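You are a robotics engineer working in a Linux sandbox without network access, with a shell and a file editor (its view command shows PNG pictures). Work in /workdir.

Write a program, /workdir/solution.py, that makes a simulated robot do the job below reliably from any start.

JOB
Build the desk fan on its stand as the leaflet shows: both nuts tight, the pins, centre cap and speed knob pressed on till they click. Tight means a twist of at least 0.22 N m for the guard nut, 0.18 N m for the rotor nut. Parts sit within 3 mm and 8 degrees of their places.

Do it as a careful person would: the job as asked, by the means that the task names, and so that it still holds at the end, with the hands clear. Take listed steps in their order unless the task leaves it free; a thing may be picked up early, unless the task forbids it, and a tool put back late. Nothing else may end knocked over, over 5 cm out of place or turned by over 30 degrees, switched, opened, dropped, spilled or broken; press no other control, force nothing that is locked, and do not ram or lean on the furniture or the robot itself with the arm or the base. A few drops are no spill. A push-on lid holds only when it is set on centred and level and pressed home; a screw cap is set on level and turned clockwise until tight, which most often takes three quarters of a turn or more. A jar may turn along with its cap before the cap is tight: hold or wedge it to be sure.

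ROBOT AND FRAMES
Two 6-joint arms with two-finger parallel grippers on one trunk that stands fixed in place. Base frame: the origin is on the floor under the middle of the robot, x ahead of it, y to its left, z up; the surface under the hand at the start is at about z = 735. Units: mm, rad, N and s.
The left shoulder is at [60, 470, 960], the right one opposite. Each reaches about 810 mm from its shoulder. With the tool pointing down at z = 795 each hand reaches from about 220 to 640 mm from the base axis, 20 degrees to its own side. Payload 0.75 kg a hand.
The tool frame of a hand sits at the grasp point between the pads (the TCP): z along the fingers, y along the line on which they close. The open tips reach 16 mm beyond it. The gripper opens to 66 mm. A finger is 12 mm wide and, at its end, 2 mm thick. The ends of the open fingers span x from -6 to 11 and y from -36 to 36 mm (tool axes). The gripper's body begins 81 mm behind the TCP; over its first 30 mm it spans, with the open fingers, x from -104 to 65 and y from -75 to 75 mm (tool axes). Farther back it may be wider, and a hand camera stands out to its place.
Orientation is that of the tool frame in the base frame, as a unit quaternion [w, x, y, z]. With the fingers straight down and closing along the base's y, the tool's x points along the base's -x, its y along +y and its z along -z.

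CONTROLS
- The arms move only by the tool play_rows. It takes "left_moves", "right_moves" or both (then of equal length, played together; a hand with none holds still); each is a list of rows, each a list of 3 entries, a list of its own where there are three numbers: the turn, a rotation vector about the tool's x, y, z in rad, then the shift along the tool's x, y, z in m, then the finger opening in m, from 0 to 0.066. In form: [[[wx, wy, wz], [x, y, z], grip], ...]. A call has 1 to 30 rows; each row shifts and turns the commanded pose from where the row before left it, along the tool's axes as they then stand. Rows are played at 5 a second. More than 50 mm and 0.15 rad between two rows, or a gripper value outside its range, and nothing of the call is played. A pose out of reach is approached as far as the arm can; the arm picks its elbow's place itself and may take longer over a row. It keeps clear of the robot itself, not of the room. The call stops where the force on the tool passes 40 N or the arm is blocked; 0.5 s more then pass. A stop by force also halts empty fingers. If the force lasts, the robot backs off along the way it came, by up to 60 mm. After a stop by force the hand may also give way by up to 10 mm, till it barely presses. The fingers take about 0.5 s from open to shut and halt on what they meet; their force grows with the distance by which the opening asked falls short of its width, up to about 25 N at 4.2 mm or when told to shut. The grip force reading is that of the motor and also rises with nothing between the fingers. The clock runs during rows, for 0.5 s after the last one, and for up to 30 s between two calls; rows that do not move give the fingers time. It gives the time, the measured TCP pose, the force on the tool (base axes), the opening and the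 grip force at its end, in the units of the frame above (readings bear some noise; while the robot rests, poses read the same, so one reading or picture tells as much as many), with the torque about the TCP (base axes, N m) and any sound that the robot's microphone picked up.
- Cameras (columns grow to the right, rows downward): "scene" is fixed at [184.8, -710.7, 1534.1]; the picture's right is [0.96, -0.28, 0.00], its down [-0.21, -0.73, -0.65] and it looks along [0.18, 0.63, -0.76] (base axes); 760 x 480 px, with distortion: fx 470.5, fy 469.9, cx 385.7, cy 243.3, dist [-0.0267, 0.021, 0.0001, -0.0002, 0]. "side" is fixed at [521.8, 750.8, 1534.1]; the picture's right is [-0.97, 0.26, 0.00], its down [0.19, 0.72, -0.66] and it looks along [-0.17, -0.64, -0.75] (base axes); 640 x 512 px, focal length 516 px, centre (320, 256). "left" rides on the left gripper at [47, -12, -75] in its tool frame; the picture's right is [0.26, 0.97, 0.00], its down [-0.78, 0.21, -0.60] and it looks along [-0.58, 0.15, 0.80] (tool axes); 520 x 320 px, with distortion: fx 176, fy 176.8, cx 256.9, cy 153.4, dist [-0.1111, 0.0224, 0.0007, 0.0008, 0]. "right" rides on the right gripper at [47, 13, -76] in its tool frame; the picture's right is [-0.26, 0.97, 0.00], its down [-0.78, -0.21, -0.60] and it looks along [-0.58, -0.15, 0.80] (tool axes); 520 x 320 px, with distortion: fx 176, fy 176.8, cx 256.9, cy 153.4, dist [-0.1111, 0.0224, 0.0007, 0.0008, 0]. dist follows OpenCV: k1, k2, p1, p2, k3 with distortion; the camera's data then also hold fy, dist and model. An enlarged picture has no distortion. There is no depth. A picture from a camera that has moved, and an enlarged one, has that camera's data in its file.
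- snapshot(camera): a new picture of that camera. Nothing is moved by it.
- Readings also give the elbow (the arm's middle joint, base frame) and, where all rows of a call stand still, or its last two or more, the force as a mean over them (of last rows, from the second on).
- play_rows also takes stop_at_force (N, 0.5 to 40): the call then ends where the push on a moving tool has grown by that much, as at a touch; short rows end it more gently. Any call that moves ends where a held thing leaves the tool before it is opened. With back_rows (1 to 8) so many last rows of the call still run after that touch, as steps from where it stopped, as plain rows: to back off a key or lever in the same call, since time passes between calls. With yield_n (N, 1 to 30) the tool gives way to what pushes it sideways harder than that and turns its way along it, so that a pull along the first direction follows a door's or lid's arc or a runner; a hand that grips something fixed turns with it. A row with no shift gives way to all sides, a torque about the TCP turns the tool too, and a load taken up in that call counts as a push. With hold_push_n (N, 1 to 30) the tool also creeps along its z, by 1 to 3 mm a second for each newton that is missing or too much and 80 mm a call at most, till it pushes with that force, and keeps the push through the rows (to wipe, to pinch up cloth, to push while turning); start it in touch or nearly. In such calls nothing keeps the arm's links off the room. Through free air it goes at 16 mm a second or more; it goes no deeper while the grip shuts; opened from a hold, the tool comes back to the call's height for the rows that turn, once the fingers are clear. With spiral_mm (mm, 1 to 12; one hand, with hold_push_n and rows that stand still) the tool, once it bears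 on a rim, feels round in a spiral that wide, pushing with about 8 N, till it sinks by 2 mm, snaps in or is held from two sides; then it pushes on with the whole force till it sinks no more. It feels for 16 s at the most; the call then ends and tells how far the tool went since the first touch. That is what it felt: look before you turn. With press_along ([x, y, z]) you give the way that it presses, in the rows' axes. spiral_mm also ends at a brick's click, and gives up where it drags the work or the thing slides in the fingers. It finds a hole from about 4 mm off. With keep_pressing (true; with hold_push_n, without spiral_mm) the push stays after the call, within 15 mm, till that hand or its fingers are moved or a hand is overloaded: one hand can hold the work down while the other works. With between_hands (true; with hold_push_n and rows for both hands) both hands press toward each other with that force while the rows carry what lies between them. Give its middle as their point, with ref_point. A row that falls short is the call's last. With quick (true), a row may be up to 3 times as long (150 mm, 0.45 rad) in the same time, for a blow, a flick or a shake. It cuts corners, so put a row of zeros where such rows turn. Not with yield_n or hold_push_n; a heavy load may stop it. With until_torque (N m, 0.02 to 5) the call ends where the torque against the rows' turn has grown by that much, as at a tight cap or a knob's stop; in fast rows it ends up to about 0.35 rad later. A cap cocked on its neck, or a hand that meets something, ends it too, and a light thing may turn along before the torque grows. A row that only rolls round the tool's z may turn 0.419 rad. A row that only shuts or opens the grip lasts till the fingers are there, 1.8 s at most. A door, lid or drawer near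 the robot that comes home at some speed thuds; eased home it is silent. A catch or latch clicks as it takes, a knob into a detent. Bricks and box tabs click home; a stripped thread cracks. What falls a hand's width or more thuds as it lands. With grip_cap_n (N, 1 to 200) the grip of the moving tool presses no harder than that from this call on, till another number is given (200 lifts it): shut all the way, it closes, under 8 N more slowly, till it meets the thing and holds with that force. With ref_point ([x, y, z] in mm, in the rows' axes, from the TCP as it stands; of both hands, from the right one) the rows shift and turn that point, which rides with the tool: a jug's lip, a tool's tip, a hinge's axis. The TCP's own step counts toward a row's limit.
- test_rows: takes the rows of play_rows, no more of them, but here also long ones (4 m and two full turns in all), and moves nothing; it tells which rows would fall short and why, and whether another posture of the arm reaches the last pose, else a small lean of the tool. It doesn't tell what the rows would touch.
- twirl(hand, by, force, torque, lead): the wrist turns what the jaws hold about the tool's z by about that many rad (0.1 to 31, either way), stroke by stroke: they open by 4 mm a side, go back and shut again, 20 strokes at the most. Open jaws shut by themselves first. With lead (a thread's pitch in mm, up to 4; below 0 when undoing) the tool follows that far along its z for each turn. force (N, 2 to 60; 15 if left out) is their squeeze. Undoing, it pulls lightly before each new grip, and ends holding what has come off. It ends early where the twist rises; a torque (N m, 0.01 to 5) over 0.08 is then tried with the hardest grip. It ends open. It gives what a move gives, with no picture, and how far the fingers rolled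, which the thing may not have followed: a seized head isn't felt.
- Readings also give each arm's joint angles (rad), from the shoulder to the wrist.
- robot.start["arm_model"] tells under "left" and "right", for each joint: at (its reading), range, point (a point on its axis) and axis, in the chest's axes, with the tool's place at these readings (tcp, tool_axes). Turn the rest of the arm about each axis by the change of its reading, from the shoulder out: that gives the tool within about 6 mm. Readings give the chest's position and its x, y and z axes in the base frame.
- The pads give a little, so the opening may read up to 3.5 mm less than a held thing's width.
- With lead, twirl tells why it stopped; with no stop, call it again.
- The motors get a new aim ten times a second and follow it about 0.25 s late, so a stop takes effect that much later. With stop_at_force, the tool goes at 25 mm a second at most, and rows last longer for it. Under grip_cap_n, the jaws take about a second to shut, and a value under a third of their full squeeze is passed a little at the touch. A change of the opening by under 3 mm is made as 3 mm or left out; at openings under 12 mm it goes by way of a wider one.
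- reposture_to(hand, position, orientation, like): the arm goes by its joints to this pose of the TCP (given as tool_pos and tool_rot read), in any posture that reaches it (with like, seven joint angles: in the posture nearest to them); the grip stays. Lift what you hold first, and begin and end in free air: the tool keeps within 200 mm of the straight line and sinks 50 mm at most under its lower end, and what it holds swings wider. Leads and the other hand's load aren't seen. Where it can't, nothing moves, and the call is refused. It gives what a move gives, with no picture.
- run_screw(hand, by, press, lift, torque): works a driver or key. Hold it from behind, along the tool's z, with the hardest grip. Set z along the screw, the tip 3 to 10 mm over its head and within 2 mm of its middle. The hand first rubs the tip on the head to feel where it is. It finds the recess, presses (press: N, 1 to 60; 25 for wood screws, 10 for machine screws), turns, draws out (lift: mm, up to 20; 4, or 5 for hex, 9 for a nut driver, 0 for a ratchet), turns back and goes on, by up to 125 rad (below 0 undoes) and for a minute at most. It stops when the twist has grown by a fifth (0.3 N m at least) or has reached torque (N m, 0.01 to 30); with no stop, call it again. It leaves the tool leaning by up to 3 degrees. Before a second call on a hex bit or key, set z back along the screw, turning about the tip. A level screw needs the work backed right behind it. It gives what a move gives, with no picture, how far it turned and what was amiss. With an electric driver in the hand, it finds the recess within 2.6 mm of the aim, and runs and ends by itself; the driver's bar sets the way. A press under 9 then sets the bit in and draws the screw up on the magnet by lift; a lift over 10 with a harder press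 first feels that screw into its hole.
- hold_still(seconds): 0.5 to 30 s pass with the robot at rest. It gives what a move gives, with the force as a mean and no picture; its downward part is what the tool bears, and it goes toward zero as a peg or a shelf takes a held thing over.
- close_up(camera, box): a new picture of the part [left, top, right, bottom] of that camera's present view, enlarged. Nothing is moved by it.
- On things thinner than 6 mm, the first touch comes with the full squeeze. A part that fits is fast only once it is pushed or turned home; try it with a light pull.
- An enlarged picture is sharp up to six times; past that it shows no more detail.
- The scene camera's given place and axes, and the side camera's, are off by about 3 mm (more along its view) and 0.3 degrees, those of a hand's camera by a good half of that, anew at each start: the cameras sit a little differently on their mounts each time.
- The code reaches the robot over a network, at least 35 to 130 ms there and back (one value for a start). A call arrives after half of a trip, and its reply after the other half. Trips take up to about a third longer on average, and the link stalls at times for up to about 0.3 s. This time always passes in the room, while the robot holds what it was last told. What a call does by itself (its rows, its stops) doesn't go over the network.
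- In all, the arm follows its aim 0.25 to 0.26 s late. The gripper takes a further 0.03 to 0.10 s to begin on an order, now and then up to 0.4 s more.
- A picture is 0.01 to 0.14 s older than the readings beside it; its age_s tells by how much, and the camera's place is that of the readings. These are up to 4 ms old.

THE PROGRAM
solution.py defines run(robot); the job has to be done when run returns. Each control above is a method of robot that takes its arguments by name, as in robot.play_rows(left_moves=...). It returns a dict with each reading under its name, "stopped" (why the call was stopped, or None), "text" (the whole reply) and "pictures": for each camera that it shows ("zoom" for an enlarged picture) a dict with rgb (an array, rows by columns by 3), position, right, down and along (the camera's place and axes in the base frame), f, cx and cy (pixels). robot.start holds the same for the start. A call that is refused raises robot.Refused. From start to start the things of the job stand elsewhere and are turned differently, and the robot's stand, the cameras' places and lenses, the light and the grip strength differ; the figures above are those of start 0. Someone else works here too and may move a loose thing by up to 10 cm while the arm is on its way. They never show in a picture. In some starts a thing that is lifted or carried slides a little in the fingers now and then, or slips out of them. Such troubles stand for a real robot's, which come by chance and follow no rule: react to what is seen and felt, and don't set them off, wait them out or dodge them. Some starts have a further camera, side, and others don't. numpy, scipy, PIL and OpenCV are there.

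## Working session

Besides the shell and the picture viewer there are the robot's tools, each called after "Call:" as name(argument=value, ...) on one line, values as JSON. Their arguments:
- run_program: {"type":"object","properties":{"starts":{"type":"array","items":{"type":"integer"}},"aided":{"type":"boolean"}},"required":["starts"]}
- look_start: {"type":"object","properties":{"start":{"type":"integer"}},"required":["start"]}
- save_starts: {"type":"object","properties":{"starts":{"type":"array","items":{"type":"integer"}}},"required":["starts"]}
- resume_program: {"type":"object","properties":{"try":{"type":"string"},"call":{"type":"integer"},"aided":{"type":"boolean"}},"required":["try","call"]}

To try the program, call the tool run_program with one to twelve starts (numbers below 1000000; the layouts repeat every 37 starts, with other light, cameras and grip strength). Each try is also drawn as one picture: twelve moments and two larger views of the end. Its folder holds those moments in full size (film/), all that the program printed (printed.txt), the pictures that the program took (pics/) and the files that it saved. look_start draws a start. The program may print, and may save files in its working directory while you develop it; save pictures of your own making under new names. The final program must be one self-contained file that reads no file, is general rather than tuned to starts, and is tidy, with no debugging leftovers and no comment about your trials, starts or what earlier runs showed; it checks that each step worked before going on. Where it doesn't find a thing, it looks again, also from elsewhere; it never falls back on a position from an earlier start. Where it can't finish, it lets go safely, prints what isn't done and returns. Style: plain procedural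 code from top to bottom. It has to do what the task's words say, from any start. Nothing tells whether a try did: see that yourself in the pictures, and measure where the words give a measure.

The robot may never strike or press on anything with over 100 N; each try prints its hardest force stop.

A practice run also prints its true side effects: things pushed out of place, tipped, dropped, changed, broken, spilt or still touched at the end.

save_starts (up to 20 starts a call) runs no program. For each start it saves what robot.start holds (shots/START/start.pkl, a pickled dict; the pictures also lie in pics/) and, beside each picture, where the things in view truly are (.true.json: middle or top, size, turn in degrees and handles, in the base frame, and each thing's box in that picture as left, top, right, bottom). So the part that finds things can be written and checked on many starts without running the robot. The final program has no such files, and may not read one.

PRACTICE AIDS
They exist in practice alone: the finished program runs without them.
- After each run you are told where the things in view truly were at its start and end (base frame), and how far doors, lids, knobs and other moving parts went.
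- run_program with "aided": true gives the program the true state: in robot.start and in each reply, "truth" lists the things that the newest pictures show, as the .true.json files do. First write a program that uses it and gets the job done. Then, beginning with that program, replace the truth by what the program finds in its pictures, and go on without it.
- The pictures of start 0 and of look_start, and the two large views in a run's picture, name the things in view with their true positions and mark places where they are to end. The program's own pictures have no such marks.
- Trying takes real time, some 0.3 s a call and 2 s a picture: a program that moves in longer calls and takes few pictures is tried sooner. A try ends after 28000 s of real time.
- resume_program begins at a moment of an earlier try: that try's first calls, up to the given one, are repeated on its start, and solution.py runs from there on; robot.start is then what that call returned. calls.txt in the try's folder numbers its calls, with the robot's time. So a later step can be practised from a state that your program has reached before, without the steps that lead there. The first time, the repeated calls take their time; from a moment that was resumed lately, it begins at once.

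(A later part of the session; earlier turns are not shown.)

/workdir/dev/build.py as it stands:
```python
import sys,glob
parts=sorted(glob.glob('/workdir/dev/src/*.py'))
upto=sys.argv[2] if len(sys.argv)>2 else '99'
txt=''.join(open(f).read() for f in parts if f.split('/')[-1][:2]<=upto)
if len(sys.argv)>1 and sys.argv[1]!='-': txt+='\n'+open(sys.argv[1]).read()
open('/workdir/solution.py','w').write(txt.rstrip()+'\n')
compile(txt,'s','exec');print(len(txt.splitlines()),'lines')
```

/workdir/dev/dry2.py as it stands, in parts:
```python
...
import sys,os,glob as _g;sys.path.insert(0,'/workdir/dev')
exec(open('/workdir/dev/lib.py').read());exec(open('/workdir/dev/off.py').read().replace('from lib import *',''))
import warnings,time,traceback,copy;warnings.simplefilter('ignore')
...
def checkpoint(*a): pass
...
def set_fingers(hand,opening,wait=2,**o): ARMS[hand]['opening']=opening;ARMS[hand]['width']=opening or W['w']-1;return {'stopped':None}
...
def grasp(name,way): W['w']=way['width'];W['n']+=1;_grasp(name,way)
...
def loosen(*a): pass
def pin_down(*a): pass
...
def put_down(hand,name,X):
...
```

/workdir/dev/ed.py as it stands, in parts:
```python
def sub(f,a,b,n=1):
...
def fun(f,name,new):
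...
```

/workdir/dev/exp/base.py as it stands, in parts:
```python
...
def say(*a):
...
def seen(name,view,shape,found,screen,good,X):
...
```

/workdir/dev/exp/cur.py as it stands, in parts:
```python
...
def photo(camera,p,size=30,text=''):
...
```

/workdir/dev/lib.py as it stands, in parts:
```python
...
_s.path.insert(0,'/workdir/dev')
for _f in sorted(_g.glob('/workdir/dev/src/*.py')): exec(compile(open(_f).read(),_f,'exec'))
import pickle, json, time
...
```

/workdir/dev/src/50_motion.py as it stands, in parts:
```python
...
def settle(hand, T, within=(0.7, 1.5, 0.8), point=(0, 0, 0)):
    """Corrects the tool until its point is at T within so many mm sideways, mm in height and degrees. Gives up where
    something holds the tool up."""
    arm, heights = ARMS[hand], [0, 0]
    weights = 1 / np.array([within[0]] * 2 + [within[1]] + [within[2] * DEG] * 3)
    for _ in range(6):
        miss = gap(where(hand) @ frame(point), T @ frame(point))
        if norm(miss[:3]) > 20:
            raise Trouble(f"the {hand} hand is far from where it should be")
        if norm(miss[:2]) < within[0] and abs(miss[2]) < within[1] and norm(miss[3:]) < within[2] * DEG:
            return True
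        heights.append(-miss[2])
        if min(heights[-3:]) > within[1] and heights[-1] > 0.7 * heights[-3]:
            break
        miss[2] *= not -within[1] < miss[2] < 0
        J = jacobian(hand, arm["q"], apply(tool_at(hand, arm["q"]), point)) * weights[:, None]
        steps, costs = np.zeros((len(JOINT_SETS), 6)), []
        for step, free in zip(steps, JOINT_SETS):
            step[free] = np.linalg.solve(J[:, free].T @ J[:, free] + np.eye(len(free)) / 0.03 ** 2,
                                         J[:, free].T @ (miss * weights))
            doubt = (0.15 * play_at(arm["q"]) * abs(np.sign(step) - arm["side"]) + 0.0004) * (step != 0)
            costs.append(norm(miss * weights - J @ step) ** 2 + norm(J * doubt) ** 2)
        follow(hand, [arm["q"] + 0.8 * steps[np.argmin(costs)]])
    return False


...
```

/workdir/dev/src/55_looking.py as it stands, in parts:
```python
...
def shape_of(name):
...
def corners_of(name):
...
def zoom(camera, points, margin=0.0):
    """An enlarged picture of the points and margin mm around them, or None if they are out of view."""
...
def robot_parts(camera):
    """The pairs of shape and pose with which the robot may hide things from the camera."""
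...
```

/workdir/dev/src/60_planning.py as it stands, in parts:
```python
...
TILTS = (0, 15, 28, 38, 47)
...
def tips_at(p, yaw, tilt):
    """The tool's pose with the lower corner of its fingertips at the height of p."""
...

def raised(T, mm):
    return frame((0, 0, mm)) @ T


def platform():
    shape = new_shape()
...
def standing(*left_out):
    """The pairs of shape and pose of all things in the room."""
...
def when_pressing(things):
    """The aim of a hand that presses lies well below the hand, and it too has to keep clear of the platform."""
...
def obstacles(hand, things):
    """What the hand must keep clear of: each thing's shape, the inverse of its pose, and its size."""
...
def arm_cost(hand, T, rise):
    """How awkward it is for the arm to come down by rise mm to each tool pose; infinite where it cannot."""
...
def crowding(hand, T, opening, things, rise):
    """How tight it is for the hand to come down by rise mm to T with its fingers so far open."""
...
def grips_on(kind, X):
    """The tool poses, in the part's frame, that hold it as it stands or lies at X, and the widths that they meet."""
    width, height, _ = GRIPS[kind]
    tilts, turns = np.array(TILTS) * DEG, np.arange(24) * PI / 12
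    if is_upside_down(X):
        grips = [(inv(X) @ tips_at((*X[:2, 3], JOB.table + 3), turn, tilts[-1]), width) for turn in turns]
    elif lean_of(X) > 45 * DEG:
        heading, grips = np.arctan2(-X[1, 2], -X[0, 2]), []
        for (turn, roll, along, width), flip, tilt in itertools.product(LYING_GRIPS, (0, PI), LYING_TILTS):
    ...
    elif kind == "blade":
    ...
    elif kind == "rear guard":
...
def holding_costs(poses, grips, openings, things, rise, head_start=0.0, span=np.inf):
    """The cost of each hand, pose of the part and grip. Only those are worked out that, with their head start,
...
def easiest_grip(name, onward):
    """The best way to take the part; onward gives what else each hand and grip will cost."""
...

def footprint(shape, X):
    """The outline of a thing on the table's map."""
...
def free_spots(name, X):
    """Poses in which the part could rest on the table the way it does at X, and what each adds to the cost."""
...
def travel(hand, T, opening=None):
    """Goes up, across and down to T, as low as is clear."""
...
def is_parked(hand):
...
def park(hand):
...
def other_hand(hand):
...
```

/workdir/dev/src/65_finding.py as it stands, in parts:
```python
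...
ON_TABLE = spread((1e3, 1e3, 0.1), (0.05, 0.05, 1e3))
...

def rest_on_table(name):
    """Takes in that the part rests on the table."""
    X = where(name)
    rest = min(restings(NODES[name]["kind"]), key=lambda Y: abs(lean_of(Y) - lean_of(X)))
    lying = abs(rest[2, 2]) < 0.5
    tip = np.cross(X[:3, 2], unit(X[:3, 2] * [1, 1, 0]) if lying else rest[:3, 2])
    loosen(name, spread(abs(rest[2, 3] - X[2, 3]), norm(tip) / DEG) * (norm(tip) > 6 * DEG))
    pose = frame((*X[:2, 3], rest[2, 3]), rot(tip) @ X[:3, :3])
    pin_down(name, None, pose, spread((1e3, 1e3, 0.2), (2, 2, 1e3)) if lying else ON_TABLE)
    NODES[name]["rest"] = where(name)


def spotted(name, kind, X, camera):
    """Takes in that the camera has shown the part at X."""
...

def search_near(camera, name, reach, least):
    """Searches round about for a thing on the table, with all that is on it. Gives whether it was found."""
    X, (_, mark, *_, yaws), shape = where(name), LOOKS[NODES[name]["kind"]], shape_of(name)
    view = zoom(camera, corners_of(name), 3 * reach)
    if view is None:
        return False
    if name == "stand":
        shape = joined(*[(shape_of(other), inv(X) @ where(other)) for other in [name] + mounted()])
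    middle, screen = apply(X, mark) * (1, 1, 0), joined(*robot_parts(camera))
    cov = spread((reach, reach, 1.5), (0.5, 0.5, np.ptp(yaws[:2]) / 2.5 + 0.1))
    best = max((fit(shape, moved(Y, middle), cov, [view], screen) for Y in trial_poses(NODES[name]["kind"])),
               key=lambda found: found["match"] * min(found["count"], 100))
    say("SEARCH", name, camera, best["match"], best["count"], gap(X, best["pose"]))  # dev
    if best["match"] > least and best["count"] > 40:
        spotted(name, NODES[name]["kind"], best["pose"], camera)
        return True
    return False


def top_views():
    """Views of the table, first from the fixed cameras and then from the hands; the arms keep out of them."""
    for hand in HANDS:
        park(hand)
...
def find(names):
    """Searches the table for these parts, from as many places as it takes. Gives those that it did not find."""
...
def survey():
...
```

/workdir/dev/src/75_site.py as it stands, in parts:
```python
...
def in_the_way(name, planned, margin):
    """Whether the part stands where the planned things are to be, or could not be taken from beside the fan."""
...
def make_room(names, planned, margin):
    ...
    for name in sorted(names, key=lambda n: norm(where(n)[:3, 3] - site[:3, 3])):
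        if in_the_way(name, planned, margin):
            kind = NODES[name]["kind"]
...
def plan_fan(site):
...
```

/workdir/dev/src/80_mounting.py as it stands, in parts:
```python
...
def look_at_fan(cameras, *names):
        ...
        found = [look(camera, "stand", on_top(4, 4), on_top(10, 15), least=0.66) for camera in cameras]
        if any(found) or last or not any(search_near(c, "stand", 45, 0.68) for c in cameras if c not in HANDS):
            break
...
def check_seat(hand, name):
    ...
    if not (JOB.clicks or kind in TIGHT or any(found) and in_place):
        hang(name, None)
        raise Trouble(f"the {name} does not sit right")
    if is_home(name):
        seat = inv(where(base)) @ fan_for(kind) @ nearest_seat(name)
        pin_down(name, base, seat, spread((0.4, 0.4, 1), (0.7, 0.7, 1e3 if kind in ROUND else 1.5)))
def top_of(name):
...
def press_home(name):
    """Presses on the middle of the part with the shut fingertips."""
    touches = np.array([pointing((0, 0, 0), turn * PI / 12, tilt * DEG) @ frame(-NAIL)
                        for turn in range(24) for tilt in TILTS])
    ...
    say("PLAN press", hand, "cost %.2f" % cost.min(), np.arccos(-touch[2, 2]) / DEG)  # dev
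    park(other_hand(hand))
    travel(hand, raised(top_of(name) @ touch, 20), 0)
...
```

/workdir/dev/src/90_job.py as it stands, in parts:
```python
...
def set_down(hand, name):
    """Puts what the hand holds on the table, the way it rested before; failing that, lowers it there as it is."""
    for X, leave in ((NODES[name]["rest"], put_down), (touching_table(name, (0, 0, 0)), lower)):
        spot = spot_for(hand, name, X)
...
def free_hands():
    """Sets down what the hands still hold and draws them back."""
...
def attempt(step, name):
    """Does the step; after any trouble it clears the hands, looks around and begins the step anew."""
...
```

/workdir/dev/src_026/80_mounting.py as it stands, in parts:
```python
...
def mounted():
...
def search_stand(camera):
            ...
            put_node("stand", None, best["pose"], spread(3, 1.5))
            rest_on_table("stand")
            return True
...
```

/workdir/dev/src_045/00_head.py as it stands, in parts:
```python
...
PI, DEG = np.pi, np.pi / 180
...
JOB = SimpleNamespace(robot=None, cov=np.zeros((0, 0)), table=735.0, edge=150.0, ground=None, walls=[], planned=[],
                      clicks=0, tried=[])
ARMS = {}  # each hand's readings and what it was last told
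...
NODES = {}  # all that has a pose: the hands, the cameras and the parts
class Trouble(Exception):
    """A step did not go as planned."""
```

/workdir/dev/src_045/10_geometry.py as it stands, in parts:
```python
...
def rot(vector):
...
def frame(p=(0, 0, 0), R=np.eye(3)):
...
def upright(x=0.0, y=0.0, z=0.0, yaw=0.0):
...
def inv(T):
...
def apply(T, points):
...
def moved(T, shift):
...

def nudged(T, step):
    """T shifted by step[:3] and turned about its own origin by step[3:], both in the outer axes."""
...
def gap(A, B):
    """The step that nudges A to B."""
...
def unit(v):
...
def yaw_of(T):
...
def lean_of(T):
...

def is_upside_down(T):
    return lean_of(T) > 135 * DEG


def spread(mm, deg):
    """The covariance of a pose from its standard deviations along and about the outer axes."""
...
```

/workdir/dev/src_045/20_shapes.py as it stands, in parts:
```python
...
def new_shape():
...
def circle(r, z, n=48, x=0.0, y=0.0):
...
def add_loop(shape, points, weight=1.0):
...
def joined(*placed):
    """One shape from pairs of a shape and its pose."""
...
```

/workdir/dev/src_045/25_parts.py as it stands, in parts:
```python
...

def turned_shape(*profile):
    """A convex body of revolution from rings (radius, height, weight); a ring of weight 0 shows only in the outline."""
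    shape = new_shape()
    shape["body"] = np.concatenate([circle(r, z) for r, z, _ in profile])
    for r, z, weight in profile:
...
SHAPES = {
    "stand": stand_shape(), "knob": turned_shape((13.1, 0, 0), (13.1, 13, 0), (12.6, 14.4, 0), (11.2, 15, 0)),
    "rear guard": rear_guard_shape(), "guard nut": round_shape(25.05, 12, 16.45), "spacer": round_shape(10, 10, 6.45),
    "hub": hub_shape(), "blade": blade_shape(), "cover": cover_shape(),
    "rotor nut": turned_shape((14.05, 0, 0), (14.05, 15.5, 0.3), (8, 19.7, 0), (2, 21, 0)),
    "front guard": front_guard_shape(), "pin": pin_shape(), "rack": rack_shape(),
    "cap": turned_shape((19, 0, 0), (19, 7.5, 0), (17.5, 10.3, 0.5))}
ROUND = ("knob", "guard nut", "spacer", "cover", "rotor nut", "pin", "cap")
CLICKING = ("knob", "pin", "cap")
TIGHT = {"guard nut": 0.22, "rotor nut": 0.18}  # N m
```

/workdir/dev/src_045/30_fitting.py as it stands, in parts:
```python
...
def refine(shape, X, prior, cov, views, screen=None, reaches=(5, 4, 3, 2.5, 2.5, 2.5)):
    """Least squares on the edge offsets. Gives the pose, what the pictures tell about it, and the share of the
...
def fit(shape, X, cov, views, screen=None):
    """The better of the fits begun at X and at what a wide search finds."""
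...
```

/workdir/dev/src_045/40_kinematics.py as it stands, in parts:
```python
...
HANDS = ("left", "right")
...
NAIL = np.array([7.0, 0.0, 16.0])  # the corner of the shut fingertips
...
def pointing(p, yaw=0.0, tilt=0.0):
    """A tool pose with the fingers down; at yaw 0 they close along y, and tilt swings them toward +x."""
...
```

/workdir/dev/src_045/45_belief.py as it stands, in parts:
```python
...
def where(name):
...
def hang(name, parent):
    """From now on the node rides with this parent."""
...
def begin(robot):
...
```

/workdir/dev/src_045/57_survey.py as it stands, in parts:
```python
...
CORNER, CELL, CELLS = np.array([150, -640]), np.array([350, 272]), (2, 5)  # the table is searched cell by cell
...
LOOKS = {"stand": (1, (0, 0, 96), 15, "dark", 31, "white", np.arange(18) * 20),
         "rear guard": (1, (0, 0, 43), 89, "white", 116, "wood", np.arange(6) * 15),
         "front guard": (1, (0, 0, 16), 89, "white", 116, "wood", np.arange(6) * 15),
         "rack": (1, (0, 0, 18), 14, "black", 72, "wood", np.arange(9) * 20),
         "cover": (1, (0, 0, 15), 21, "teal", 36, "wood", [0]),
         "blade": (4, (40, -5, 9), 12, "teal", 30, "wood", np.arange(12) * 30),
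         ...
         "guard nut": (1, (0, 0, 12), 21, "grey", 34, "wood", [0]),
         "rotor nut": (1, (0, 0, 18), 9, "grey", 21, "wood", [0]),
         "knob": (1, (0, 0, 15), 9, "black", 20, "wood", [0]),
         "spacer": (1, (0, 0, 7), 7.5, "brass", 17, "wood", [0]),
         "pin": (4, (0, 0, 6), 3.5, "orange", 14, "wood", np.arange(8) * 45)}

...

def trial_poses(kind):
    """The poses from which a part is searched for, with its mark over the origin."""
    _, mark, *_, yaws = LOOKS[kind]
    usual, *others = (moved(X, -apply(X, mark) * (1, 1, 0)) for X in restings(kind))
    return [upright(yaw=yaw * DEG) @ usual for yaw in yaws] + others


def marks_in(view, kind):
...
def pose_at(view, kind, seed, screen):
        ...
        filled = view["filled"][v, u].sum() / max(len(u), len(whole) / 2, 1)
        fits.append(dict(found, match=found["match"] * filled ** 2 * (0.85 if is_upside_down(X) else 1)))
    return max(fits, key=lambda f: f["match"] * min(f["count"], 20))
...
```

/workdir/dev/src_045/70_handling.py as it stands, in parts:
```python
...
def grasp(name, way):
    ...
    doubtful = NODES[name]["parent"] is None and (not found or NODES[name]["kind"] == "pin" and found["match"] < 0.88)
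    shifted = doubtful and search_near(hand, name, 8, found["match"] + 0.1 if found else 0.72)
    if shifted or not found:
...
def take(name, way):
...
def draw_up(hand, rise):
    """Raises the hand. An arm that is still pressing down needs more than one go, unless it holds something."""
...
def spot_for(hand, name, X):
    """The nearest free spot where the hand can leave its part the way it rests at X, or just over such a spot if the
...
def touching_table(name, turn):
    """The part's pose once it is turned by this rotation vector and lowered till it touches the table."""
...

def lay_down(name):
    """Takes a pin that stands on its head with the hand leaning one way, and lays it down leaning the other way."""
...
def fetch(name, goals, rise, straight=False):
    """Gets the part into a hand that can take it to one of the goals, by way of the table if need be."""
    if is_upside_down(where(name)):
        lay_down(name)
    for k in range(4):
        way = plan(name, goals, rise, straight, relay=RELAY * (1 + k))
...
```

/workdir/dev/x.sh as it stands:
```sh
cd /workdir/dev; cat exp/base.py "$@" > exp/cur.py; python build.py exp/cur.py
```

```bash
cd /workdir/dev; export OMP_NUM_THREADS=1; cp -r src /tmp/src_dry; sed "s#/workdir/dev/src/#/tmp/src_dry/#" lib.py > /tmp/lib_dry.py; sed "s#/workdir/dev/lib.py#/tmp/lib_dry.py#" dry2.py > /tmp/dry2.py; (nohup python /tmp/dry2.py "range(101,161,2)" > /tmp/dryA.out 2>&1 &) ; (nohup python /tmp/dry2.py "range(102,161,2)" > /tmp/dryB.out 2>&1 &); cd ..; ls runs/042_start1/pics | tail -5; grep -n "photo\|DROP" runs/042_start{1,4,10,12}/log.txt | grep -v scene | cut -c1-100
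```

```text
227_zoom.png
231_zoom.json
231_zoom.png
239_zoom.json
239_zoom.png
runs/042_start1/log.txt:53:  68.6 c81 DROP blade 1 155
runs/042_start1/log.txt:54:  68.6 c82   photo 30 right blade 1 h155
runs/042_start1/log.txt:61:  92.9 c100 DROP blade 2 87
runs/042_start1/log.txt:62:  92.9 c101   photo 35 left blade 2 h87
runs/042_start1/log.txt:69: 119.2 c119 DROP blade 3 79
runs/042_start1/log.txt:77: 144.5 c138 DROP blade 4 124
runs/042_start1/log.txt:78: 144.5 c139   photo 44 right blade 4 h124
runs/042_start1/log.txt:86: 172.1 c160 DROP knob 159
runs/042_start1/log.txt:87: 172.1 c161   photo 49 left knob h159
runs/042_start1/log.txt:95: 201.8 c180 DROP rotor nut 133
runs/042_start1/log.txt:104: 232.3 c200 DROP spacer 89
runs/042_start1/log.txt:105: 232.3 c201   photo 58 left spacer h89
runs/042_start4/log.txt:53:  75.8 c86 DROP blade 1 71
runs/042_start4/log.txt:54:  75.8 c87   photo 29 right blade 1 h70
runs/042_start4/log.txt:61: 104.6 c105 DROP blade 2 110
runs/042_start4/log.txt:62: 104.6 c106   photo 34 right blade 2 h110
runs/042_start4/log.txt:70: 131.1 c125 DROP blade 3 156
runs/042_start4/log.txt:71: 131.1 c126   photo 39 right blade 3 h156
runs/042_start4/log.txt:79: 159.3 c145 DROP blade 4 88
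runs/042_start4/log.txt:80: 159.3 c146   photo 44 left blade 4 h87
runs/042_start4/log.txt:88: 186.8 c164 DROP knob 135
runs/042_start4/log.txt:89: 186.8 c165   photo 49 left knob h134
runs/042_start4/log.txt:96: 215.1 c184 DROP rotor nut 85
runs/042_start4/log.txt:97: 215.1 c185   photo 54 left rotor nut h84
runs/042_start4/log.txt:105: 244.4 c205 DROP spacer 146
runs/042_start4/log.txt:106: 244.4 c206   photo 59 right spacer h146
runs/042_start10/log.txt:53:  63.8 c76 DROP blade 1 139
runs/042_start10/log.txt:54:  63.8 c77   photo 29 right blade 1 h138
runs/042_start10/log.txt:96: 108.3 c132 DROP blade 3 127
runs/042_start10/log.txt:97: 108.3 c133   photo 53 right blade 3 h127
runs/042_start10/log.txt:105: 135.1 c151 DROP blade 4 114
runs/042_start10/log.txt:106: 135.1 c152   photo 58 right blade 4 h114
runs/042_start10/log.txt:113: 161.2 c170 DROP knob 56
runs/042_start10/log.txt:114: 161.2 c171   photo 63 left knob h56
runs/042_start10/log.txt:122: 189.9 c190 DROP rotor nut 124
runs/042_start10/log.txt:123: 189.9 c191   photo 68 left rotor nut h123
runs/042_start10/log.txt:130: 213.6 c209 DROP spacer 73
runs/042_start10/log.txt:131: 213.6 c210   photo 73 left spacer h73
runs/042_start12/log.txt:89:  81.8 c126 DROP blade 2 95
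runs/042_start12/log.txt:90:  81.8 c127   photo 50 right blade 2 h94
runs/042_start12/log.txt:97: 107.0 c146 DROP blade 3 56
runs/042_start12/log.txt:98: 107.0 c147   photo 55 right blade 3 h56
runs/042_start12/log.txt:105: 132.5 c165 DROP blade 4 105
runs/042_start12/log.txt:106: 132.5 c166   photo 60 right blade 4 h104
runs/042_start12/log.txt:114: 161.3 c184 DROP knob 114
runs/042_start12/log.txt:115: 161.3 c185   photo 65 left knob h113
runs/042_start12/log.txt:123: 190.7 c204 DROP rotor nut 142
runs/042_start12/log.txt:124: 190.7 c205   photo 70 left rotor nut h141
runs/042_start12/log.txt:131: 215.5 c223 DROP spacer 77
runs/042_start12/log.txt:132: 215.5 c224   photo 75 left spacer h77
```

```bash
cd /workdir; python dev/mont.py view/a.png 4 400 1.3 runs/042_start1/v049.jpg runs/042_start4/v049.jpg runs/042_start10/v063.jpg runs/042_start12/v065.jpg runs/042_start12/v070.jpg runs/042_start10/v058.jpg runs/042_start4/v039.jpg runs/042_start4/v034.jpg $(grep -h "see.* left knob" runs/045_start46/log.txt | head -2 | awk '{printf "runs/045_start46/v%03d.jpg ", $4}') $(grep -h "see.* left knob" runs/045_start51/log.txt | head -2 | awk '{printf "runs/045_start51/v%03d.jpg ", $4}')
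```

```text
(no output)
```

View /workdir/view/a.png

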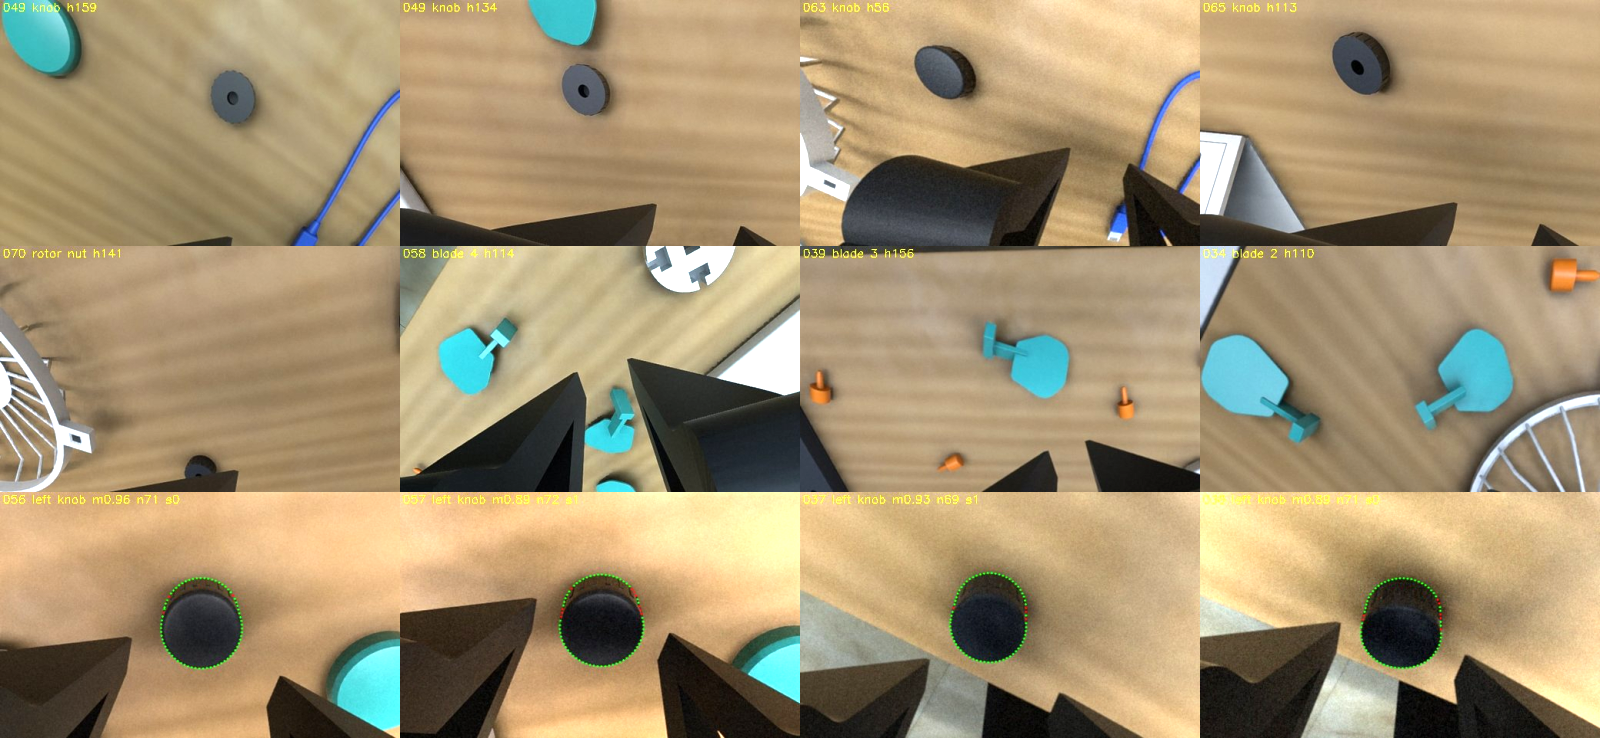

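```bash
cd /workdir; cp -r dev/src dev/src_046a; cat > /tmp/e2.py <<'E'
import sys;sys.path.insert(0,'/workdir/dev')
from ed import *
sub('10','''def is_upside_down(T):
    return lean_of(T) > 135 * DEG
''','''def righting(v):
    """The rotation vector that makes the direction v point up."""
    return unit(np.cross(v, (0, 0, 1)) + (0, 1e-6, 0)) * np.arccos(np.clip(unit(v)[2], -1, 1))
''')
sub('25','''def turned_shape(*profile):
    """A convex body of revolution from rings (radius, height, weight); a ring of weight 0 shows only in the outline."""
    shape = new_shape()
''','''def turned_shape(hole, *profile):
    """A convex body of revolution with a hole in its foot, from rings (radius, height, weight). A ring of weight 0
    shows only in the outline."""
    shape = new_shape()
    add_loop(shape, circle(hole, 0, 24), 3)
''')
sub('25','''turned_shape((13.1, 0, 0),''','''turned_shape(3.2, (13.1, 0, 0),''')
sub('25','''turned_shape((14.05, 0, 0),''','''turned_shape(4.3, (14.05, 0, 0),''')
sub('25','''turned_shape((19, 0, 0),''','''turned_shape(5.1, (19, 0, 0),''')
sub('25','''TIGHT = {''','''# kind: the other ways in which it may rest after a fall, each as the direction in it that then points up
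FALLEN = {"knob": ((1, 0, 0), (0, 0, -1)), "spacer": ((1, 0, 0),), "rotor nut": ((1, 0, 0), (0, 0, -1)),
          "pin": ((0, 0, -1),),
          "blade": ((-0.11, -0.69, 0.71), (0.25, -0.97, 0), (0.48, 0.88, 0), (0.25, 0.92, -0.29), (-0.26, 0.34, -0.91))}
TIGHT = {''')
for k in ('"grey", 21','"black", 20','"brass", 17'):
    sub('57',k+', "wood", [0])',k+', "wood", np.arange(8) * 45)')
fun('57','restings','''def lowered(kind, X):
    """X raised or lowered till a part of this kind touches the table."""
    return raised(X, JOB.table - apply(X, SHAPES[kind]["edges"][:, :3])[:, 2].min())


def restings(kind):
    """How a part may rest on the table, the usual way first. A pin lies and the others stand."""
    ups = np.array([(1, 0, 0) if kind == "pin" else (0, 0, 1), *FALLEN.get(kind, ())], float)
    poses = [frame(R=rot(righting(up))) for up in ups]
    return [lowered(kind, X) if lean_of(X) else upright(z=JOB.table) for X in poses]


def has_fallen(kind, X):
    return lean_of(X) > lean_of(restings(kind)[0]) + 30 * DEG
''')
fun('57','trial_poses','''def trial_poses(kind):
    """The poses from which a part is searched for, with its mark over the origin. None has fallen before the work."""
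    _, mark, *_, yaws = LOOKS[kind]
    return [upright(yaw=yaw * DEG) @ moved(X, -apply(X, mark) * (1, 1, 0))
            for X in restings(kind)[:1 if JOB.ground is None else None]
            for yaw in (yaws[:1] if kind in ROUND and abs(X[2, 2]) > 0.9 else yaws)]
''')
sub('57','(0.85 if is_upside_down(X) else 1)','(0.85 if has_fallen(kind, X) else 1)')
sub('60','''def raised(T, mm):
    return frame((0, 0, mm)) @ T


''','')
sub('10','''def nudged(T, step):''','''def raised(T, mm):
    return frame((0, 0, mm)) @ T


def nudged(T, step):''')
sub('60','''    if is_upside_down(X):
        grips = [(inv(X) @ tips_at((*X[:2, 3], JOB.table + 3), turn, tilts[-1]), width) for turn in turns]
''','''    if has_fallen(kind, X):  # square across it, and from the side to which its top points
        x, y, z = apply(X, (0, 0, height))
        tools = [tips_at((x, y, max(z - 4, JOB.table + 3)), turn, tilt) for turn in turns for tilt in tilts[1:]]
        grips = [inv(X) @ T for T in tools if T[:2, 2] @ X[:2, 2] < 0.05]
        grips = [(G, width) for G in grips if abs(G[2, 1]) < 0.3 and (kind in ROUND or abs(G[0, 1]) > 0.85)]
''')
sub('60','''def footprint(shape, X):''','''def easiest_approach(name, X, point, opening):
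    """The hand, and its pose in the frame X on the part, with which this point of the tool is best brought there."""
    poses = np.array([pointing((0, 0, 0), turn * PI / 12, tilt * DEG) @ frame(np.negative(point))
                      for turn in range(24) for tilt in TILTS])
    cost = holding_costs(X[None], poses, np.full(len(poses), opening), when_pressing(standing(name)), 20)
    cost += np.array([[[0.7 * is_parked(hand)]] for hand in HANDS])
    if cost.min() == np.inf:
        raise Trouble(f"no way to get at the {name}")
    h, _, g = np.unravel_index(cost.argmin(), cost.shape)
    say("PLAN approach", HANDS[h], "cost %.2f" % cost.min(), np.arccos(-poses[g][2, 2]) / DEG)  # dev
    return HANDS[h], poses[g]


def footprint(shape, X):''')
t=open('/workdir/dev/src/80_mounting.py').read()
i=t.index('    touches = np.array([pointing((0, 0, 0)');j=t.index('    park(other_hand(hand))',i)
sub('80',t[i:j],'''    hand, touch = easiest_approach(name, top_of(name), NAIL, 0)
''')
fun('65','rest_on_table','''def rest_on_table(name):
    """Takes in that the part rests on the table, in the way that is nearest to its pose."""
    X, kind = where(name), NODES[name]["kind"]
    spin = upright(yaw=-np.arctan2(X[2, 1], X[2, 0]) * (kind in ROUND))
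    rest = max((Y @ spin for Y in restings(kind)), key=lambda Y: Y[2, :3] @ X[2, :3])
    tip = righting(X[:3, :3] @ rest[2, :3])
    loosen(name, spread(abs(rest[2, 3] - X[2, 3]), norm(tip) / DEG) * (norm(tip) > 6 * DEG))
    pose = frame((*X[:2, 3], rest[2, 3]), rot(tip) @ X[:3, :3])
    pin_down(name, None, pose, ON_TABLE if abs(rest[2, 2]) > 0.99 else spread((1e3, 1e3, 0.2), (2, 2, 1e3)))
    NODES[name]["rest"] = where(name)
''')
sub('65','''    hang(name, None)
    rest_on_table(name)
''','''    hang(name, None)
    rest_on_table(name)
    NODES[name]["unsure"] = kind in FALLEN and JOB.ground is not None
''')
fun('65','search_near','''def search_near(camera, name, reach, least):
    """Searches round about for a thing on the table, with all that is on it. Gives whether it fits better in a new
    pose than in the old one."""
    X, (_, mark, *_, yaws), shape = where(name), LOOKS[NODES[name]["kind"]], shape_of(name)
    view = zoom(camera, corners_of(name), 3 * reach)
    if view is None:
        return False
    if name == "stand":
        shape = joined(*[(shape_of(other), inv(X) @ where(other)) for other in [name] + mounted()])
    middle, screen = apply(X, mark) * (1, 1, 0), joined(*robot_parts(camera))
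    cov = spread((reach, reach, 1.5), (0.5, 0.5, np.ptp(yaws[:2]) / 2.5 + 0.1))
    fits = [refine(shape, X, X, spread(1.5, 1), [view], screen)]
    fits += [fit(shape, moved(Y, middle), cov, [view], screen) for Y in trial_poses(NODES[name]["kind"])]
    worth = np.array([(found["match"] - 0.5) * min(found["count"], 120) for found in fits])
    best = fits[worth.argmax()]
    say("SEARCH", name, camera, "old m%.2f n%d" % (fits[0]["match"], fits[0]["count"]), "best m%.2f n%d" % (best["match"], best["count"]), gap(X, best["pose"])[:3], "lean %d" % (lean_of(best["pose"]) / DEG))  # dev
    seen(name, dict(view), shape, dict(best, surprise=0), screen, True, X)  # dev
    if best["match"] > least and best["count"] > 40 and worth.max() > 1.25 * worth[0]:
        spotted(name, NODES[name]["kind"], best["pose"], camera)
        return True
    return False
''')
sub('70','''search_near(hand, name, 8, found["match"] + 0.1 if found else 0.72)''','''search_near(hand, name, 8, 0.72)''')
fun('70','touching_table','')
fun('70','lay_down','''def inspect(name):
    """Looks from close by how the part rests."""
    X = frame(corners_of(name).mean(0))
    hand, pose = easiest_approach(name, X, (-25, 0, 65), 66)
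    park(other_hand(hand))
    travel(hand, X @ pose, 66)
    search_near(hand, name, 12, 0.68)
    NODES[name]["unsure"] = False


def turn_over(name):
    """Takes a fallen part with the hand leaning one way, and puts it down with the hand leaning the other way."""
    X = where(name)

    def swings(grips):
        return np.minimum(np.arccos(-(X @ grips)[..., 2, 2]) + 29 * DEG, lean_of(X))

    way = easiest_grip(name, lambda grips: 4 * (abs(grips[:, 2, 1]) - swings(grips)))
    hand = way["hand"]
    say("TURN", name, hand, X[2, :3], swings(way["grip"]) / DEG)  # dev
    grasp(name, way)
    draw_up(hand, 30)
    swung_over = nudged(where(name), np.r_[0, 0, 0, swings(way["grip"]) * where(hand)[:3, 1]])
    spot = spot_for(hand, name, lowered(NODES[name]["kind"], swung_over))
    if spot is None:
        raise Trouble(f"no room to turn the {name} over")
    put_down(hand, name, spot)
    NODES[name]["unsure"] = True


def set_upright(name):
    """If the part may have fallen over, sees to it that it rests in its usual way."""
    for _ in range(4):
        if NODES[name].get("unsure"):
            inspect(name)
        if not has_fallen(NODES[name]["kind"], where(name)):
            return
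        turn_over(name)
    raise Trouble(f"the {name} does not come upright")
''')
sub('70','''    if is_upside_down(where(name)):
        lay_down(name)
''','''    set_upright(name)
''')
sub('75','''        if in_the_way(name, planned, margin):''','''        set_upright(name)
        if in_the_way(name, planned, margin):''')
sub('90','''(touching_table(name, (0, 0, 0)), lower)''','''(lowered(NODES[name]["kind"], where(name)), lower)''')
sub('90','''    for _ in range(6):
        try:''','''    for _ in range(8):
        try:''')
E
python /tmp/e2.py; grep -n "is_upside_down\|touching_table\|lay_down" dev/src/*.py; sed -n 1,21p dev/exp/base.py; cat /tmp/dry?.out
```

```text
import gzip, pickle, traceback, os, time
np.set_printoptions(precision=2,suppress=True,linewidth=200)
DEV=SimpleNamespace(n=0,log=open('log.txt','w'),data=[],t=0.0,calls=0,hand=None,real=time.time())
def say(*a):
    print('%6.1f c%d'%(DEV.t,DEV.calls),*a,file=DEV.log,flush=True)
def drawn(view, items, screen=None, text=None):
    im=view['rgb'][:,:,::-1].astype(np.float32);im=np.ascontiguousarray(np.clip(im*np.clip(110/im.mean(),1,2.5),0,255).astype(np.uint8))
    for k,(shape,X) in enumerate(items):
        m=sample(shape,X,view,screen,5.0,900)
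        if not len(m['w']): continue
        uv,n,J=imaged(m,X,view);off,cl=nearest_edges(view,uv,n,2.5)
        for p,ok in zip(uv,(cl>0.5)&(abs(off)<1.3)):
            cv2.circle(im,tuple(int(v) for v in np.round(p*16)),12,(0,255,0) if ok else (0,0,255),-1,cv2.LINE_AA,4)
    if text: cv2.putText(im,text,(3,14),0,0.5,(0,255,255),1)
    return im
def seen(name,view,shape,found,screen,good,X):
    DEV.n+=1;g=gap(X,found['pose'])
    txt='%03d %s %s m%.2f n%d s%.0f %s'%(DEV.n,view['camera'],name,found['match'],found['count'],found['surprise'],'' if good else 'BAD')
    say('  see',txt,g[:3].round(1),(g[3:]/DEG).round(1))
    cv2.imwrite('v%03d.jpg'%DEV.n,drawn(view,[(shape,found['pose'])],screen,txt),[1,85])
    if view['camera'] in HANDS: DEV.data.append(dict(n=DEV.n,name=name,cam=view['camera'],q=ARMS[view['camera']]['q'].copy(),rel=inv(view['pose'])@found['pose'],R=view['pose'][:3,:3],info=found['info'],good=good,parent=NODES[name]['parent'],match=found['match']))
101 s154 e244  [339. 100.] 180  aside 3 grips 23 61s ok [] []
103 s202 e198  [393. 120.] -105  aside 4 grips 25 65s ok [] []
105 s5 e249  [364. 140.] 165  aside 4 grips 23 61s ok [] []
102 s165 e200  [355.  40.] 180  aside 3 grips 26 103s ok ['blade 4=6.1', 'pin 3=6.2', 'pin 4=5.8'] []
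104 s4 e245  [360. -40.] -165  aside 4 grips 24 98s ok [] []
```

```bash
cd /workdir; cat > dev/exp/e23.py <<'E'
# parts are made to fall over; then they are found and set upright
def recover(name):
    if name not in NODES and find([name]): raise Trouble('not found')
    say('FOUND',name,where(name)[:3,3],where(name)[2,:3])
    set_upright(name)
def main(robot):
    begin(robot);survey();checkpoint('survey');plan_fan(where('stand'))
    rng=np.random.default_rng(int(abs(where('stand')[0,3])*100))
    for name in ['blade 1','knob','spacer','blade 2','rotor nut','pin 1']:
        try:
            say('=====',name)
            way=easiest_grip(name,lambda g:rng.uniform(0,1.2,len(g))+3*(abs(g[:,0,1])<0.5)*name.startswith('blade'));hand=way['hand'];take(name,way)
            spots,detour=free_spots(name,NODES[name]['rest']);grip=inv(NODES[name]['pose'])
            free=JOB.ground.copy()
            for shape,Y in standing(name): cv2.fillConvexPoly(free,footprint(shape,Y),0)
            D=cv2.distanceTransform(free,cv2.DIST_L2,3);uv=np.clip(np.int32(spots[:,:2,3]-CORNER),0,CELL*CELLS-1)
            things=obstacles(hand,standing(name));T=None
            for tilt in (rng.choice([-70,85]),-60,70):
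                poses=np.array([pointing((*X[:2,3],JOB.table+rng.uniform(75,100)),yaw_of(X),tilt*DEG) for X in spots])
                c=0.3*arm_cost(hand,poses,20)-0.05*np.minimum(D[uv[:,0],uv[:,1]],80)+0.002*norm((poses-where(hand))[:,:2,3],axis=1)
                for k in np.argsort(c)[:60]:
                    if np.isfinite(c[k]) and crowding(hand,poses[k],40,things,20)<1: T=poses[k];break
                if T is not None: break
            travel(hand,T);set_fingers(hand,min(ARMS[hand]['width']+16,66),3);robot.hold_still(seconds=1.5)
            say('DROP',name,tilt,T[:3,3]);del NODES[name];free_hands()
            photo('scene',np.r_[T[:2,3],JOB.table],80,name+' fallen')
            JOB.tried=[];attempt(recover,name);say('UPRIGHT',name,where(name)[:3,3],where(name)[2,:3]);free_hands()
            photo('scene',where(name)[:3,3],40,name+' after')
        except Exception as e:
            say('FAILED',traceback.format_exc()[-400:])
            try: free_hands()
            except Exception as e: say('TROUBLE2',e)
E
dev/x.sh exp/e23.py
```

```text
2517 lines
```

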